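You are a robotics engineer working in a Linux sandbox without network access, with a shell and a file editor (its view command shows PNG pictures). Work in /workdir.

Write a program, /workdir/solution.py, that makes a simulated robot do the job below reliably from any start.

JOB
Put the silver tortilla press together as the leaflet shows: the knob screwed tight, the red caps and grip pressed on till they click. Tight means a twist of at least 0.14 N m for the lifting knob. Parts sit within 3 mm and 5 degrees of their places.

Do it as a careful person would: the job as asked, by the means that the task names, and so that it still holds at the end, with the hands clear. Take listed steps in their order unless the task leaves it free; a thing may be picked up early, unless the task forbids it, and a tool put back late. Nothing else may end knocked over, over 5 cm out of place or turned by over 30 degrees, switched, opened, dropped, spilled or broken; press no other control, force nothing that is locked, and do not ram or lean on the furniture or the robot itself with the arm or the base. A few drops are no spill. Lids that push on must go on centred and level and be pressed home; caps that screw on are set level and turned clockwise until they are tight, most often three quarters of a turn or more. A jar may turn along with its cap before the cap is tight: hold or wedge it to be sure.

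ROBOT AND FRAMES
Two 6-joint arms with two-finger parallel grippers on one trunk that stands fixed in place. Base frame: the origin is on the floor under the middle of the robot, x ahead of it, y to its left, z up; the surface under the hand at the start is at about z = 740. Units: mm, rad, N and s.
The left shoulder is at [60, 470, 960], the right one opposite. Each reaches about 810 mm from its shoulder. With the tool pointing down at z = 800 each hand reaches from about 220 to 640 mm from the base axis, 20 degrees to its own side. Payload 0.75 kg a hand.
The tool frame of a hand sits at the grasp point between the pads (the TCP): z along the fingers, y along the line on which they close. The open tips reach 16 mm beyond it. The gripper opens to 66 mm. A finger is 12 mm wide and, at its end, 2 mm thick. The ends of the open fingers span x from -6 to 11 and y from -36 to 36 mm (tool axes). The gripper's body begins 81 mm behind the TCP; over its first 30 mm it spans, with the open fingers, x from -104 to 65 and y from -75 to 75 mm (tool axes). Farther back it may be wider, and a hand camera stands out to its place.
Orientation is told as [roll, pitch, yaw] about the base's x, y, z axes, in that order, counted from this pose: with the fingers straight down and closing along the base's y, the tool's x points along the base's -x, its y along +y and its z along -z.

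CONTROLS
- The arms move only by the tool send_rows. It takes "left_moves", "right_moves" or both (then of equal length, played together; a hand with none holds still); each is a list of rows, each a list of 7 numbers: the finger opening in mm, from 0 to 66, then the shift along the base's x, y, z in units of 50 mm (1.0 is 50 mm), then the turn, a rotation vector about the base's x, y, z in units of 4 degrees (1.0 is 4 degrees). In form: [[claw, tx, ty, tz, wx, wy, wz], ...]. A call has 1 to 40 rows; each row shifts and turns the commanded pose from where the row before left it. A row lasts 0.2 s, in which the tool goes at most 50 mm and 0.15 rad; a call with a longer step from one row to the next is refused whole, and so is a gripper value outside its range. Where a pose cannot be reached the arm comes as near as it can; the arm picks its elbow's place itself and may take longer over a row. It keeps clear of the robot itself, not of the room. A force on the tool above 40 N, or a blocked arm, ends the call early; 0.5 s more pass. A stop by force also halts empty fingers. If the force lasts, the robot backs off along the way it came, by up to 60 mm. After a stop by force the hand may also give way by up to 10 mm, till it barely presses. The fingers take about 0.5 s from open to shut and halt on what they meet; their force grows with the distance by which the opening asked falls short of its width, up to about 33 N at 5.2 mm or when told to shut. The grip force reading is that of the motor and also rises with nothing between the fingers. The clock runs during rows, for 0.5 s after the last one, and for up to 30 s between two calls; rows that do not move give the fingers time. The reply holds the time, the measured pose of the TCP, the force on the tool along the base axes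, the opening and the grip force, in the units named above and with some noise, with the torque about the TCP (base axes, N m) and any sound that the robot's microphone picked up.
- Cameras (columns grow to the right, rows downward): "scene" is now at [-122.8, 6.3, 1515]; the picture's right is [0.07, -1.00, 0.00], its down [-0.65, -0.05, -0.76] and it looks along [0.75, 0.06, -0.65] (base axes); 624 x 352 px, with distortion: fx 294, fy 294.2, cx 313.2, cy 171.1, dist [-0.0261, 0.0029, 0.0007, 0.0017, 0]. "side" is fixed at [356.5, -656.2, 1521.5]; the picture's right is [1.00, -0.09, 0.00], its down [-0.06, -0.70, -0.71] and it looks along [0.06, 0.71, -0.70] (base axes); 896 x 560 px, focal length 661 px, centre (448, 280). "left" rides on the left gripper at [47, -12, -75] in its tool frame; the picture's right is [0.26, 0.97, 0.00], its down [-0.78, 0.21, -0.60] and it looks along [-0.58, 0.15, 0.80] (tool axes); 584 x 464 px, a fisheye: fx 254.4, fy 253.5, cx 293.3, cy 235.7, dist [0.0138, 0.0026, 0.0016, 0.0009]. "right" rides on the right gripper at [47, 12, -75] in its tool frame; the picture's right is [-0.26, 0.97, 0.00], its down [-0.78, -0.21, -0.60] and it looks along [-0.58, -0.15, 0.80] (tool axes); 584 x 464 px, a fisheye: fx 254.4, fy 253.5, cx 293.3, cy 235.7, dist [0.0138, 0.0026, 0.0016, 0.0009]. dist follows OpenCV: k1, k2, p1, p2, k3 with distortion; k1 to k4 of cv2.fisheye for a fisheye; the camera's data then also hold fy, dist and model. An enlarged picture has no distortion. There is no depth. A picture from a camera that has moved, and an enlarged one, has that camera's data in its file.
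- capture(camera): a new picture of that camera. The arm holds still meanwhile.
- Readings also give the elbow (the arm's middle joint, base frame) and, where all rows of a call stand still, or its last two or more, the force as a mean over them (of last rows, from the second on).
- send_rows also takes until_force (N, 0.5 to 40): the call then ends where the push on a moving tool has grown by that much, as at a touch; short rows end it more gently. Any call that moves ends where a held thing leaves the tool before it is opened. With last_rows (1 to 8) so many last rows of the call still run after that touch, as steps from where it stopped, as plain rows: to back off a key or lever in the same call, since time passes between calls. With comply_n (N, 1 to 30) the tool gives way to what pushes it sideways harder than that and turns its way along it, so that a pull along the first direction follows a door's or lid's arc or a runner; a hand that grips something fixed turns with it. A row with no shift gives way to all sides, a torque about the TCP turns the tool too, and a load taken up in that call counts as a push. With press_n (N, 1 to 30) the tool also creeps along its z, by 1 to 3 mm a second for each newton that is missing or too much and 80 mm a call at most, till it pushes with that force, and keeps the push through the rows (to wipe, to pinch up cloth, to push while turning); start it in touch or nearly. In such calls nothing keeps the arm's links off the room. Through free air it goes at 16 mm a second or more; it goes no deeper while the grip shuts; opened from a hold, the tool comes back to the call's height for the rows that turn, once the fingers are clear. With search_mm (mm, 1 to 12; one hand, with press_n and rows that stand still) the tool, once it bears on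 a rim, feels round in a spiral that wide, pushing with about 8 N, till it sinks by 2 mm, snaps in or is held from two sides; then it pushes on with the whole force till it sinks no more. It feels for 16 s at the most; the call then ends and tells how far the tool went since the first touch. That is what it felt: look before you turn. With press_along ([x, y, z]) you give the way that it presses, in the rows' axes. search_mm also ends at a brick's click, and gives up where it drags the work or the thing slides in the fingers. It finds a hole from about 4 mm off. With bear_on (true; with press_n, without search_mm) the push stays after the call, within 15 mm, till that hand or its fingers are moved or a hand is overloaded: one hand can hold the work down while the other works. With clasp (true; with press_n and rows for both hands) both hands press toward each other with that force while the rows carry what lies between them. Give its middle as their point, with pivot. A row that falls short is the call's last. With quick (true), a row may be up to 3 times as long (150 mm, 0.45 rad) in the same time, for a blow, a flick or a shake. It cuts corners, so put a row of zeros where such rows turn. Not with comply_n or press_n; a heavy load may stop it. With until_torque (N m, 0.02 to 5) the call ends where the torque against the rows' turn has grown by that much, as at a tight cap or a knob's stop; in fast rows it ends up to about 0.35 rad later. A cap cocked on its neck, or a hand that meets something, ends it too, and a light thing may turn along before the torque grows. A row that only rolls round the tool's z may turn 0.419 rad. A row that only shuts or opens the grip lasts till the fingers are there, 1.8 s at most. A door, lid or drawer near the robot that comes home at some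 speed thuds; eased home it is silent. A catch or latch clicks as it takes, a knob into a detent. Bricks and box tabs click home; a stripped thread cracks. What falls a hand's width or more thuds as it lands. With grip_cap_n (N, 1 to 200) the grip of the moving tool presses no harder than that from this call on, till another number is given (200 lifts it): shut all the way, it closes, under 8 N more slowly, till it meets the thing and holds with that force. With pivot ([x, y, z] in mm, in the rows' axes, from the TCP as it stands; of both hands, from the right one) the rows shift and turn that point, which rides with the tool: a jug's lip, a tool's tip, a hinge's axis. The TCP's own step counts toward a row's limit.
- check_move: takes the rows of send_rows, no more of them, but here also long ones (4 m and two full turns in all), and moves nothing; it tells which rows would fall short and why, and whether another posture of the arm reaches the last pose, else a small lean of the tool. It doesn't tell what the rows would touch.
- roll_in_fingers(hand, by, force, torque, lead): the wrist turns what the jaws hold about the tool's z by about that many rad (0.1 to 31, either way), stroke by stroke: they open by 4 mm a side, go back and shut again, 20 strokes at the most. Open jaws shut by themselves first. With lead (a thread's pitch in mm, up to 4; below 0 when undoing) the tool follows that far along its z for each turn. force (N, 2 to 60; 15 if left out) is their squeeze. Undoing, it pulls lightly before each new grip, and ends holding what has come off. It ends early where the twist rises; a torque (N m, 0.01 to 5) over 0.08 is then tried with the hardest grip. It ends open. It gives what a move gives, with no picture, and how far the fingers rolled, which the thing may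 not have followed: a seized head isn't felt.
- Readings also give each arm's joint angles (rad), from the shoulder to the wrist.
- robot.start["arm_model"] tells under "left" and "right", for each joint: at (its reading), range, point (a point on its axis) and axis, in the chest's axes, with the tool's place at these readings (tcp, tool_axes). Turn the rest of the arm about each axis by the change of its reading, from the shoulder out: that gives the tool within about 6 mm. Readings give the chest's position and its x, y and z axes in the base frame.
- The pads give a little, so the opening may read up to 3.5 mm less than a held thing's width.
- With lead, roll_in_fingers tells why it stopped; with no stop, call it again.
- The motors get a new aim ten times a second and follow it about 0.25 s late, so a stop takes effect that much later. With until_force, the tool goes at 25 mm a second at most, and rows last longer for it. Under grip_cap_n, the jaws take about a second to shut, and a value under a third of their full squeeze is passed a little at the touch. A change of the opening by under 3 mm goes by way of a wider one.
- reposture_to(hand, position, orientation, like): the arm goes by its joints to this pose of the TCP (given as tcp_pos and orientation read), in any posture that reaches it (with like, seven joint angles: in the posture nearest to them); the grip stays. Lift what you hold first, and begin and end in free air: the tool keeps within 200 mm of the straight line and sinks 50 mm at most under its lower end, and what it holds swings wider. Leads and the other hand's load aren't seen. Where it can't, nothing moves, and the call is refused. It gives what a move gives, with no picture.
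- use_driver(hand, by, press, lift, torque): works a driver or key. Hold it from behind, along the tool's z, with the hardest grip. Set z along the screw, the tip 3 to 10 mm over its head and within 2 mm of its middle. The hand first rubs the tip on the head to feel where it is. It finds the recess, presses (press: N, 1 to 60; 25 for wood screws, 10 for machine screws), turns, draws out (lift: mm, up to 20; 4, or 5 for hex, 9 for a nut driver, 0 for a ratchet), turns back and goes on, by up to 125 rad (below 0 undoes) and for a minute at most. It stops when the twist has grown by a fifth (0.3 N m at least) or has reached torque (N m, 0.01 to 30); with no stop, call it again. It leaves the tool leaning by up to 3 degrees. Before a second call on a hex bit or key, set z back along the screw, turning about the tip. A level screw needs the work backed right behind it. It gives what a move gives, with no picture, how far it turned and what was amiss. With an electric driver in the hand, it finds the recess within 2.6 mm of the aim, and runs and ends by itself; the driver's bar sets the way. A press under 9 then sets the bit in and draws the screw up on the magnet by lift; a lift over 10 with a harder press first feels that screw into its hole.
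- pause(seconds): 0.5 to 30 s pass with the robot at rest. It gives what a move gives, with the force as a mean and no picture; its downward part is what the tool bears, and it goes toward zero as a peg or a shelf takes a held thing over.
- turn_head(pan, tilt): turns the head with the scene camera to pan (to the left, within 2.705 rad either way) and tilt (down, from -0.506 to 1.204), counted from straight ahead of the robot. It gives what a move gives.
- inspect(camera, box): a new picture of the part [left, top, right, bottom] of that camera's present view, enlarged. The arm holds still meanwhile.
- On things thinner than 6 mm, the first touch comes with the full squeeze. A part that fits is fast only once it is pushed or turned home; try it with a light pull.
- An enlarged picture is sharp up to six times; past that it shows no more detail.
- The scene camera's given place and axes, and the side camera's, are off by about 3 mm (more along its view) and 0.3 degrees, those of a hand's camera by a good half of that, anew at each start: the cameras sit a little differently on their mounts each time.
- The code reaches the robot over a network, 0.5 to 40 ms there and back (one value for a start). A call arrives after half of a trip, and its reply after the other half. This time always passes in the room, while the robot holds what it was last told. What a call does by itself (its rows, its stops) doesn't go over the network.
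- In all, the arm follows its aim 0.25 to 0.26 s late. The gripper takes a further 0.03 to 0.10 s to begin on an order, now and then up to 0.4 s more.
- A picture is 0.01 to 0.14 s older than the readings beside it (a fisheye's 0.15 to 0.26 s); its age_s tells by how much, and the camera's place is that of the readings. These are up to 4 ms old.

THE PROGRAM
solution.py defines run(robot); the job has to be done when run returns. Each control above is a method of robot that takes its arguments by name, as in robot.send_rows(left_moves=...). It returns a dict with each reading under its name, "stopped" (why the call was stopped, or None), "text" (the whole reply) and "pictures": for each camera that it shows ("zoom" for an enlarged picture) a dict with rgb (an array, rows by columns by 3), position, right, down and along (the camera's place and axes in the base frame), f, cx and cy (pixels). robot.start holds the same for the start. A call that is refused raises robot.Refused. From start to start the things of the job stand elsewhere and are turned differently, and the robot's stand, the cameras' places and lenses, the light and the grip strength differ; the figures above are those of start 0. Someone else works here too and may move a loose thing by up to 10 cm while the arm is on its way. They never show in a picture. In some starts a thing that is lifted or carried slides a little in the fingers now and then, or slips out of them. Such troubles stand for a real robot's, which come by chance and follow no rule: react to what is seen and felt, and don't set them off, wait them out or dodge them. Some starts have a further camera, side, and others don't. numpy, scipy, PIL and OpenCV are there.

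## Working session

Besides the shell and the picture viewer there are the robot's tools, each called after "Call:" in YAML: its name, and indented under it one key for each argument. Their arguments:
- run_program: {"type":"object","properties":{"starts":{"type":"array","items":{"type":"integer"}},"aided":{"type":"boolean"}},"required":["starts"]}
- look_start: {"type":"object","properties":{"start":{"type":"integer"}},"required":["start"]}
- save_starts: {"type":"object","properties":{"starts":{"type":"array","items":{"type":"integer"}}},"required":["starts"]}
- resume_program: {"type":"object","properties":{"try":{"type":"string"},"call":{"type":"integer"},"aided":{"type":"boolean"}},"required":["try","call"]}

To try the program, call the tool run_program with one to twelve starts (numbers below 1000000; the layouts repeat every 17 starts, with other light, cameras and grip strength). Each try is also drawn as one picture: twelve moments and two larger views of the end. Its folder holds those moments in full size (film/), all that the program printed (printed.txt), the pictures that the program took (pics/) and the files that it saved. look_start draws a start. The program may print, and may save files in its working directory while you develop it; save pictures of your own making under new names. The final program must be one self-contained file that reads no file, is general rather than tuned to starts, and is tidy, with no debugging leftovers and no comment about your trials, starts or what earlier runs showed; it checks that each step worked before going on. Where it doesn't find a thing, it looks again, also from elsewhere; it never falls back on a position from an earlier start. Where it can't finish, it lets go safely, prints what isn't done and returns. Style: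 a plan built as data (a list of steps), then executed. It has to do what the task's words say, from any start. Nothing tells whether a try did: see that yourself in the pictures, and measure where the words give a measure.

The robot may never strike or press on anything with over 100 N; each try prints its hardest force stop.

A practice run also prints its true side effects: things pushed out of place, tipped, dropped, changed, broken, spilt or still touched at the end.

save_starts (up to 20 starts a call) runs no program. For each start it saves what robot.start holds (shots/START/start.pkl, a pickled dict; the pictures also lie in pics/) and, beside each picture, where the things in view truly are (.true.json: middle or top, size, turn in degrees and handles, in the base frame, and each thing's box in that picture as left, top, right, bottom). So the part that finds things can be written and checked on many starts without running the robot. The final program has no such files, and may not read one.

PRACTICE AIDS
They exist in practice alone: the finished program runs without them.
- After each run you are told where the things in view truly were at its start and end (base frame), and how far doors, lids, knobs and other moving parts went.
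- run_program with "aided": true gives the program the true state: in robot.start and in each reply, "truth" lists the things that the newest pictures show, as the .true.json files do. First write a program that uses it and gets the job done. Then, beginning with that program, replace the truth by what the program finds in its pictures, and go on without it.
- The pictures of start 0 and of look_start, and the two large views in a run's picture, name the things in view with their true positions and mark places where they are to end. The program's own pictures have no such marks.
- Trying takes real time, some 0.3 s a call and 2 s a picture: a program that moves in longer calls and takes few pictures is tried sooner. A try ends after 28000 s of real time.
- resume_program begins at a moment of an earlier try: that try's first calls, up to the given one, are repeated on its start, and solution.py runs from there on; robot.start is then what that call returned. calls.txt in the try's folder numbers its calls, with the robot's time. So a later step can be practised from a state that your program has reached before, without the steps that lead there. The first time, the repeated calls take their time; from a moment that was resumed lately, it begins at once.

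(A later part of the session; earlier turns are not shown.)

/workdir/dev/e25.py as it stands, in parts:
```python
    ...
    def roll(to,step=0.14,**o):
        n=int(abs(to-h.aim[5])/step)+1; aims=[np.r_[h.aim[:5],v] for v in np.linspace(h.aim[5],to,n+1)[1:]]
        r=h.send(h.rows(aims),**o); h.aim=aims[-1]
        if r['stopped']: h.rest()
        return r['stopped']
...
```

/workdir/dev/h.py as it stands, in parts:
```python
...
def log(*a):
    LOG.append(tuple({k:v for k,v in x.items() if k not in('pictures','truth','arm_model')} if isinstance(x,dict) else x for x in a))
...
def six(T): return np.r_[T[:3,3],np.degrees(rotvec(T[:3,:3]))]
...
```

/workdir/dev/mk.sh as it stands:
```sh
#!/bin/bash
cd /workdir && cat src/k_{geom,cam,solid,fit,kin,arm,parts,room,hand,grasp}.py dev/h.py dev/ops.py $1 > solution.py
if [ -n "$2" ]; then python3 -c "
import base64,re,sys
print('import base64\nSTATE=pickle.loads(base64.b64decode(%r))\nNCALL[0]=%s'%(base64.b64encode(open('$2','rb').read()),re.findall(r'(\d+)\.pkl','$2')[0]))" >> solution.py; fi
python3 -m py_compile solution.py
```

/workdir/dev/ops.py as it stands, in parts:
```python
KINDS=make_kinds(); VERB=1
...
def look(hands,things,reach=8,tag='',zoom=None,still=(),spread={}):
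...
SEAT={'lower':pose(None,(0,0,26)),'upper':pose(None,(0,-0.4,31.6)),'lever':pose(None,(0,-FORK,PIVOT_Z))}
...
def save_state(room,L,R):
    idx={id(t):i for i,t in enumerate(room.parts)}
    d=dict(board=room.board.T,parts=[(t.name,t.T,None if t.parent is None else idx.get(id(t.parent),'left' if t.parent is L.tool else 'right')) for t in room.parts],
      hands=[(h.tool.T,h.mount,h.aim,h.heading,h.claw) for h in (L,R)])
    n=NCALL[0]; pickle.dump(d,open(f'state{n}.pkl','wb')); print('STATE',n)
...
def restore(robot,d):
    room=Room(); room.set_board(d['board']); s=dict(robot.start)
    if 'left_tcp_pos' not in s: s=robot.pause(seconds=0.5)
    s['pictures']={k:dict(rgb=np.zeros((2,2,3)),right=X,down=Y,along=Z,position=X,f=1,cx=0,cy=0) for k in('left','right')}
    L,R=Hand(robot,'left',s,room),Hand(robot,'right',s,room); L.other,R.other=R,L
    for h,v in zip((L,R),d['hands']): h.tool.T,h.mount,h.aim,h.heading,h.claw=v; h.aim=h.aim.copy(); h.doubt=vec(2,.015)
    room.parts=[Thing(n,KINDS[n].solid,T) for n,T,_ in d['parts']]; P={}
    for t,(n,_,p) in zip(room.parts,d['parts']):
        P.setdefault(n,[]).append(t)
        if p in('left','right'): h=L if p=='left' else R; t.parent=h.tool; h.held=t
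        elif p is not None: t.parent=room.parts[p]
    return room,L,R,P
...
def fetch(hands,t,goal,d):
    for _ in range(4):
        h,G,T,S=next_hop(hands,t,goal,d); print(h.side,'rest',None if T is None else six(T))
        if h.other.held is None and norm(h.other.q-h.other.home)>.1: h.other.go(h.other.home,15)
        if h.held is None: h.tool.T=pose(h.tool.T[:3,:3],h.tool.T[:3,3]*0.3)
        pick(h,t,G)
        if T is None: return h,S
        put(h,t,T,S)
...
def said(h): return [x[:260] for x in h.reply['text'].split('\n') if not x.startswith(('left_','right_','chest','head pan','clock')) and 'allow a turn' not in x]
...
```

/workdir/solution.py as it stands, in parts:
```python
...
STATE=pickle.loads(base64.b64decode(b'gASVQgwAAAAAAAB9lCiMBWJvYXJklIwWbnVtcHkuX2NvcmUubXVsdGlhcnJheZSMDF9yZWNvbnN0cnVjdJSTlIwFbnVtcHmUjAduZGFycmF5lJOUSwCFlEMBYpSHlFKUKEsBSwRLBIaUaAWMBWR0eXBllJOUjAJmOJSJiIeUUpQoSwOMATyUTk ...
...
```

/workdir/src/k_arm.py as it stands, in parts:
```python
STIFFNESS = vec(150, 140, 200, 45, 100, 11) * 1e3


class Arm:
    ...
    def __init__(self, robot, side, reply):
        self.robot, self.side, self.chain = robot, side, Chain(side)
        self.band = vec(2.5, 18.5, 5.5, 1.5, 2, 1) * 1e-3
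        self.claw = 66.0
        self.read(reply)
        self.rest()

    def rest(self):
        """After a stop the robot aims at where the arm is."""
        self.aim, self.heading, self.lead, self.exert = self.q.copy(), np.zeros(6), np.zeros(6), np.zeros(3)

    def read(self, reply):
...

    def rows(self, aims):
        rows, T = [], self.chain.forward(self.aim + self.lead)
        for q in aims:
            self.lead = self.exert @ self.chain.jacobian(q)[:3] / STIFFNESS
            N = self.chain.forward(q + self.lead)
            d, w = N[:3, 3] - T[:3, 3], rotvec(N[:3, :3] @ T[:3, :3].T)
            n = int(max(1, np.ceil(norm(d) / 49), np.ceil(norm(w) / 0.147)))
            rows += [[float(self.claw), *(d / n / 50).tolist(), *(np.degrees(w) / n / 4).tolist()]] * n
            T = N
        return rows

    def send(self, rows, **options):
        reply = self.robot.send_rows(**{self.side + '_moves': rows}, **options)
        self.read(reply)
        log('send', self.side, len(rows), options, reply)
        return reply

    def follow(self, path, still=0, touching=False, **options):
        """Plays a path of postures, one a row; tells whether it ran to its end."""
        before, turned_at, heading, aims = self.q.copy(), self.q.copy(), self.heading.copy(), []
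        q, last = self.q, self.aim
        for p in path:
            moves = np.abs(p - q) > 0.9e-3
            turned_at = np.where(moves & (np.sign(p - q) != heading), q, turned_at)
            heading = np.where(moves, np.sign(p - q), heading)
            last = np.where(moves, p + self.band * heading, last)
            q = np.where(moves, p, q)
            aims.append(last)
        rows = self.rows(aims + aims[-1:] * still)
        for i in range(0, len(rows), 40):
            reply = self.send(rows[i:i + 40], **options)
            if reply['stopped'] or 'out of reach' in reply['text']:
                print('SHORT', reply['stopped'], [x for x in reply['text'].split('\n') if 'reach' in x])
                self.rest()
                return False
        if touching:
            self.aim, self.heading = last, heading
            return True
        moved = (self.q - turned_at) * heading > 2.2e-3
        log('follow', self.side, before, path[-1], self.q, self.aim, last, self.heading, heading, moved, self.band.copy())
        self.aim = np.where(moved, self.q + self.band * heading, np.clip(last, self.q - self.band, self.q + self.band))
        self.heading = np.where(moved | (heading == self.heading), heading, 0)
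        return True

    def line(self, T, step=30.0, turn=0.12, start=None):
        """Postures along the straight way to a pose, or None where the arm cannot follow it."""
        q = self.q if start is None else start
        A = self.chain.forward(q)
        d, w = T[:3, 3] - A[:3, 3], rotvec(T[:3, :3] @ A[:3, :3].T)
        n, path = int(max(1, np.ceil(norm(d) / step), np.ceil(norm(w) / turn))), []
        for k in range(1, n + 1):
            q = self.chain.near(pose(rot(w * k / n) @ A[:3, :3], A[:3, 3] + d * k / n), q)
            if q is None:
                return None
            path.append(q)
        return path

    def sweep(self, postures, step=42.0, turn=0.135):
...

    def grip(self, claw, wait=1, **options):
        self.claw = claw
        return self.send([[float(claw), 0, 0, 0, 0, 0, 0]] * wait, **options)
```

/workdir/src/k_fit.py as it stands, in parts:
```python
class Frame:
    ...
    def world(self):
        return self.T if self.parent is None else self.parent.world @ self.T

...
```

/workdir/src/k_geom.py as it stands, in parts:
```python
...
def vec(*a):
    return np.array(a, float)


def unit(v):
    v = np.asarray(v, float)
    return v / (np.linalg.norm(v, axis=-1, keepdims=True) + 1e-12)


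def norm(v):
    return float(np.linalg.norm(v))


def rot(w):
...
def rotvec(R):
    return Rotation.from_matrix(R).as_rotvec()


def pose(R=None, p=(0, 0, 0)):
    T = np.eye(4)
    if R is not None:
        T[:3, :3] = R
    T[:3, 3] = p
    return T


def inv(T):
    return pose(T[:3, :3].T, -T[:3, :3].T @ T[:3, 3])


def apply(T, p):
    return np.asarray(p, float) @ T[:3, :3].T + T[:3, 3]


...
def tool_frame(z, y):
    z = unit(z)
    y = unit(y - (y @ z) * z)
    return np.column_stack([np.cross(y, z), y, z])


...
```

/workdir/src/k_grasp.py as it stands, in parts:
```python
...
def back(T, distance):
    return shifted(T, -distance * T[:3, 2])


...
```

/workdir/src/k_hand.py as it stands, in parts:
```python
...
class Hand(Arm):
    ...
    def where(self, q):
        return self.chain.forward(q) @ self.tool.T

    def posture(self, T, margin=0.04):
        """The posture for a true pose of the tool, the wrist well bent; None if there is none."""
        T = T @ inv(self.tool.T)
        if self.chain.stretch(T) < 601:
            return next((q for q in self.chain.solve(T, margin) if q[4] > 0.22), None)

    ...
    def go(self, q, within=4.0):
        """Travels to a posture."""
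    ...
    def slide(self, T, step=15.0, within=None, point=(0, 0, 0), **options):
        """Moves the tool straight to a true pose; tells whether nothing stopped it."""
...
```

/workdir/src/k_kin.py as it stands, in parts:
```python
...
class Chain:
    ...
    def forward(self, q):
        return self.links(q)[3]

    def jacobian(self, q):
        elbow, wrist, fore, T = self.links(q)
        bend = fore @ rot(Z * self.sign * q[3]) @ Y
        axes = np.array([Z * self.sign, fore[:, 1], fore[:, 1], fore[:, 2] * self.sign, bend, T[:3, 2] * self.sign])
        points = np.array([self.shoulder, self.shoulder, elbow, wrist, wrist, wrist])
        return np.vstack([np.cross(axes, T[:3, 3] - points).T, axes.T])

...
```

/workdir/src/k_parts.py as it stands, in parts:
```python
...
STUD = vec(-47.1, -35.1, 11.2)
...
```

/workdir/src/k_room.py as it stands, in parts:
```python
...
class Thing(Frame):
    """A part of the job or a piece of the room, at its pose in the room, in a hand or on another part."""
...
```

```bash
cd /workdir && python3 - <<'E'
s=open('src/k_arm.py').read()
i=s.index('    def follow('); j=s.index('    def line(')
s=s[:i]+'''    def follow(self, path, still=0, touching=False, **options):
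        """Plays a path of postures, one a row; tells whether it ran to its end."""
        turned_at, heading, aims = self.q.copy(), self.heading.copy(), []
        q, aim = self.q, self.aim
        for p in path:
            moves = np.abs(p - q) > 0.9e-3
            turned_at = np.where(moves & (np.sign(p - q) != heading), q, turned_at)
            heading = np.where(moves, np.sign(p - q), heading)
            aim = np.where(moves, p + BAND * heading + self.trim, aim)
            q = np.where(moves, p, q)
            aims.append(aim)
        if not self.play(aims + aims[-1:] * still, **options):
            return False
        if not touching:
            moved = (self.q - turned_at) * heading > 2.2e-3
            lag = aim - self.trim - self.q
            self.trim = np.clip(self.trim + lag - np.where(moved, BAND * heading, np.clip(lag, -BAND, BAND)), -0.06, 0.06)
            heading = np.where(moved | (heading == self.heading), heading, 0)
        log('follow', self.side, path[-1], self.q, self.trim)
        self.heading = heading
        return True

    def play(self, aims, **options):
        rows = self.rows(aims)
        for i in range(0, len(rows), 40):
            reply = self.send(rows[i:i + 40], **options)
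            if reply['stopped'] or 'out of reach' in reply['text']:
                log('short', reply['text'])
                if not reply['stopped']:
                    self.resync()
                self.rest()
                return False
        return True

    def resync(self):
        """Sets the commanded pose to the measured one."""
        s, now = self.side, self.reply
        self.read(self.robot.reposture_to(hand=s, position=now[s + '_tcp_pos'], orientation=now[s + '_orientation'],
                                          like=now[s + '_joint angles']))

'''+s[j:]
s=s.replace("        self.band = vec(2.5, 18.5, 5.5, 1.5, 2, 1) * 1e-3\n        self.claw = 66.0\n","        self.claw, self.trim = 66.0, np.zeros(6)\n")
s=s.replace("STIFFNESS = vec(150, 140, 200, 45, 100, 11) * 1e3\n","STIFFNESS = vec(150, 140, 200, 45, 100, 11) * 1e3\nBAND = vec(2.5, 18.5, 5.5, 1.5, 2, 1) * 1e-3\n")
i=s.index('    def rows('); j=s.index('    def send(')
s=s[:i]+'''    def rows(self, aims):
        """The rows that take the command through the aims."""
        rows, T = [], self.chain.forward(self.aim + self.lead)
        for q in aims:
            self.aim, self.lead = q, self.exert @ self.chain.jacobian(q)[:3] / STIFFNESS
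            N = self.chain.forward(q + self.lead)
            d, w = N[:3, 3] - T[:3, 3], rotvec(N[:3, :3] @ T[:3, :3].T)
            rolls = norm(d) < 0.01 and norm(np.cross(w, N[:3, 2])) < 1e-5
            n = int(max(1, np.ceil(norm(d) / 49), np.ceil(norm(w) / (0.41 if rolls else 0.147))))
            rows += [[float(self.claw), *(d / n / 50).tolist(), *(np.degrees(w) / n / 4).tolist()]] * n
            T = N
        return rows

'''+s[j:]
s=s.replace('''    def grip(self''','''    def roll(self, angle, step, **options):
        """Turns the last joint alone, clockwise as seen along the tool, to the angle."""
        goal = np.r_[self.aim[:5], self.chain.sign * angle]
        return self.play(np.linspace(self.aim, goal, int(norm(goal - self.aim) / step) + 2)[1:], **options)

    def grip(self''')
open('src/k_arm.py','w').write(s)
s=open('dev/ops.py').read()
s=s.replace("hands=[(h.tool.T,h.mount,h.aim,h.heading,h.claw) for h in (L,R)])","hands=[(h.tool.T,h.mount,h.aim,h.heading,h.claw) for h in (L,R)],trim=[(h.trim,h.lead,h.exert) for h in(L,R)])")
s=s.replace("    room.parts=[Thing(n,KINDS","""    for k,h in enumerate((L,R)):
        if 'trim' in d: h.trim,h.lead,h.exert=d['trim'][k]
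        else: q=h.q.copy(); h.resync(); h.rest(); h.aim=q; print('sync',h.q-q)
    room.parts=[Thing(n,KINDS""")
s+='''
def lay_fork(h,t,base,K,seat,steps,s,others):
    def goal(dx,dz,roll): return seat()@pose(rot(Y*np.radians(-roll)),(dx,0,dz))@inv(K)
    return goal
'''
open('dev/ops.py','w').write(s)
E
cat > dev/e26.py <<'E'
def main(robot):
    room,L,R,P=restore(robot,STATE); base=P['base'][0]; up=P['upper'][0]
    t=P['knob'][0]; h=L; sg=h.chain.sign; t.T=pose(None,STUD); up.T[2,3]=31.8; h.tool.T=np.eye(4)
    h.claw=46; G=KINDS['knob'].grasps[0]
    q=h.posture(back(t.world@G,15)); q[5]=0.54*sg; h.go(q); Ps=[]; print('trim',h.trim*1e3)
    for r in (0.54,-2.6):
        h.roll(r,0.4); look([h],[up],15,'c',still=P['lower']+[base,t],spread={up:(2,2,.3,.005,.005,.02)}); Ps.append(h.T@inv(h.now)@t.world); print(six(Ps[-1]),h.T[:3,3])
    p=np.mean([apply(T,Z*22.5) for T in Ps],0); a=unit(Ps[0][:3,2]+Ps[1][:3,2])
    T=pose(tool_frame(-a,h.T[:3,1]),p+a*11); h.tool.T=np.eye(4); h.slide(T,5,within=0.6,point=Z*11)
    h.grip(0,grip_cap_n=15)
    for k in range(14):
        h.roll(sg*h.aim[5]+0.03,0.1); print(round(h.q[5],3),round(h.aim[5],3),(h.T[:3,3]-T[:3,3]).round(1),'M',round(h.torque@h.now[:3,2],3),said(h))
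        if abs(h.torque@h.now[:3,2])>0.26: break
    h.grip(44); h.slide(back(h.now,45)); h.grip(40,grip_cap_n=200); save_state(room,L,R)
    t=P['lever'][0]; h,S=fetch([L,R],t,base.world@SEAT['lever'],Z*35)
    e=lambda: six(inv(base.world@SEAT['lever'])@t.world@inv(S)).round(1)
    goal=lambda dx,dz,roll: base.world@SEAT['lever']@pose(rot(Y*np.radians(-roll)),(dx,0,dz))@S
    h.go(h.posture(aim(h,goal(0,45,0)))); look([h],[t,base],20,'over',still=P['lower']+[up]); print(e(),six(S),six(t.T))
    save_state(room,L,R)
E
dev/mk.sh dev/e26.py runs/032_start0/state475.pkl
```

```text
(no output)
```

Call:
resume_program:
  try: "032_start0"
  call: 475

```text
start 0: the program ran to its end; ended at 675 s after 50 calls; force stops 0; side effects: tp lever is still touched; picture: runs/033_start0/film.png
truly, at the start (base frame, mm): press base middle [558.0, 137.0, 798.0], turned -74.0 degrees; lower press plate middle [668.0, 466.0, 766.0], turned -115.0 degrees; upper press plate middle [588.0, -105.0, 772.0], turned -90.0 degrees; press lever middle [497.0, 376.0, 770.0], turned -180.0 degrees; pivot pin middle [447.0, -240.0, 792.0], turned -90.0 degrees; pivot pin middle [507.0, -240.0, 792.0], turned -90.0 degrees; pin cap middle [356.0, -176.0, 749.0], turned 55.0 degrees; pin cap middle [457.0, -153.0, 761.0], turned -89.0 degrees; lever grip middle [430.0, 387.0, 791.0], turned -92.0 degrees; lifting knob middle [679.0, -291.0, 753.0], turned 86.0 degrees; red salsa jar middle [452.0, -385.0, 776.0], turned -100.0 degrees; green salsa jar middle [472.0, -475.0, 776.0], turned -98.0 degrees; blue parts board middle [572.0, 110.0, 768.0], turned -90.0 degrees
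truly, at the end (base frame, mm): press base middle [343.0, 30.0, 793.0], turned -91.0 degrees; lower press plate middle [344.0, 29.0, 786.0], turned 90.0 degrees; upper press plate middle [362.0, 33.0, 800.0], turned -92.0 degrees; press lever middle [317.0, 30.0, 865.0], turned -91.0 degrees; pivot pin middle [452.0, 33.0, 800.0], turned -3.0 degrees; pivot pin middle [504.0, -241.0, 792.0], turned -90.0 degrees; pin cap middle [451.0, -6.0, 800.0], turned 176.0 degrees; pin cap middle [287.0, -303.0, 749.0], turned 119.0 degrees; lever grip middle [430.0, 387.0, 791.0], turned -93.0 degrees; lifting knob middle [308.0, 82.0, 799.0], turned 168.0 degrees; blue parts board middle [570.0, 109.0, 768.0], turned -90.0 degrees; red salsa jar middle [452.0, -385.0, 776.0], turned -100.0 degrees; green salsa jar middle [472.0, -475.0, 776.0], turned -98.0 degrees; brown carton left wall middle [297.0, -665.0, 748.0], turned to 2.0 degrees (shut 90.0, open 0.0); brown carton left bottom flap middle [212.0, -665.0, 748.0], turned to 0.0 degrees (shut 90.0, open 0.0); masa flour box middle [492.0, -580.0, 777.0], turned -7.0 degrees
truly, parts that move: brown carton left wall turns from 90 (shut) to 0 (open) degrees: 2 at the start, 2 to 2 on the way, 2 at the end; brown carton left bottom flap turns from 90 (shut) to 0 (open) degrees: 0 at the start, 0 to 0 on the way, 0 at the end; brown carton left top flap turns from 90 (shut) to 0 (open) degrees: 0 at the start, 0 to 0 on the way, 0 at the end
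sync [-0.  0.  0.  0.  0. -0.]
sync [0. 0. 0. 0. 0. 0.]
trim [  1.65 -26.34  -8.62  -1.5    0.43  -1.  ]
0 c 4/4/6/6 upper 0.45 [-1.3 -0.4  0.1][-0.1 -0.1 -0.8]
[308.35  74.33 789.41   5.44  -5.27 -91.41] [300.2  76.  831.3]
1 c 1/5/7/5 upper 0.09 [ 1.1 -2.5  0. ][-0.  -0.   0.3]
[306.46  78.81 786.61   4.75  -5.68 -91.69] [300.8  74.5 833.4]
2.594 2.577 [ 0.4  0.5 -0.2] M -0.17 []
2.562 2.547 [ 0.5  0.5 -0.2] M -0.164 []
2.527 2.517 [ 0.5  0.4 -0.1] M -0.165 []
2.498 2.487 [ 0.6  0.2 -0. ] M -0.111 []
2.471 2.457 [0.6 0.2 0.1] M -0.125 []
2.44 2.427 [0.6 0.1 0.1] M -0.19 []
2.407 2.397 [0.6 0.  0.2] M -0.19 []
2.382 2.367 [ 0.5 -0.1  0.4] M -0.217 []
2.351 2.337 [ 0.5 -0.2  0.4] M -0.173 []
2.321 2.307 [ 0.5 -0.4  0.5] M -0.171 []
2.293 2.277 [ 0.4 -0.4  0.4] M -0.216 []
2.265 2.247 [ 0.4 -0.5  0.4] M -0.215 []
2.232 2.217 [ 0.3 -0.6  0.4] M -0.212 []
2.211 2.187 [ 0.3 -0.7  0.5] M -0.229 []
STATE 509
lever picks llllllllllllllllllll goals l0 l1 l2 l3 l4 l5 l6 l7 l8 l9 l11 l12 l13 r0 r1 r2 r3 r4 r5 r6 r7 r11
left rest None
2 pre 7 lever 0.67 [ 1.6 -4.8 -0. ][0.7 0.4 0.8]
3 near 7 lever 0.68 [-0.5  0.   0.2][0.2 0.  0.1]
4 held 6 lever 0.58 [ 0.7  0.7 -0.8][-0.7 -0.7  0.3]
5 over 6/5/4/2 lever 0.59 [ 0.1 -1.  -0.3][ 0.3 -0.1 -1. ] | base 0.46 [ 0.5 -0.1 -0.1][ 0.  -0.4  0.7]
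[ 1.8 -2.9 53.4 -3.  -0.4  0. ] [0. 0. 0. 0. 0. 0.] [  86.56   -1.42   10.12 -126.32  127.9    -1.43]
STATE 525
```

```bash
cd /workdir; ls; ls src dev; wc -l src/*.py dev/*.py
```

```text
__pycache__
dev
pics
runs
shots
solution.py
src
start0
dev:
e1.py
e10.py
e11.py
e12.py
e13.py
e14.py
e15.py
e16.py
e17.py
e18.py
e19.py
e2.py
e20.py
e21.py
e22.py
e23.py
e24.py
e25.py
e26.py
e3.py
e4.py
e5.py
e6.py
e7.py
e8.py
e9.py
h.py
lg.py
lib.py
m1.py
m2.py
m3.py
m4.py
m5.py
m6.py
mk.sh
models.py
mont.py
ops.py
t1.py
t2.py
top.py

src:
k_arm.py
k_cam.py
k_fit.py
k_geom.py
k_grasp.py
k_hand.py
k_kin.py
k_parts.py
k_room.py
k_solid.py
   134 src/k_arm.py
    92 src/k_cam.py
   192 src/k_fit.py
    64 src/k_geom.py
    58 src/k_grasp.py
   127 src/k_hand.py
    56 src/k_kin.py
    87 src/k_parts.py
    79 src/k_room.py
   156 src/k_solid.py
    22 dev/e1.py
    27 dev/e10.py
    13 dev/e11.py
    22 dev/e12.py
    15 dev/e13.py
    16 dev/e14.py
    16 dev/e15.py
     9 dev/e16.py
    13 dev/e17.py
    16 dev/e18.py
    16 dev/e19.py
    23 dev/e2.py
     9 dev/e20.py
    21 dev/e21.py
    13 dev/e22.py
    11 dev/e23.py
    26 dev/e24.py
    26 dev/e25.py
    19 dev/e26.py
    25 dev/e3.py
    21 dev/e4.py
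    15 dev/e5.py
    26 dev/e6.py
    18 dev/e7.py
    17 dev/e8.py
    20 dev/e9.py
    58 dev/h.py
    10 dev/lg.py
    76 dev/lib.py
     9 dev/m1.py
    12 dev/m2.py
    13 dev/m3.py
     9 dev/m4.py
    25 dev/m5.py
    18 dev/m6.py
    53 dev/models.py
    14 dev/mont.py
   214 dev/ops.py
    12 dev/t1.py
    17 dev/t2.py
    24 dev/top.py
  2084 total
```

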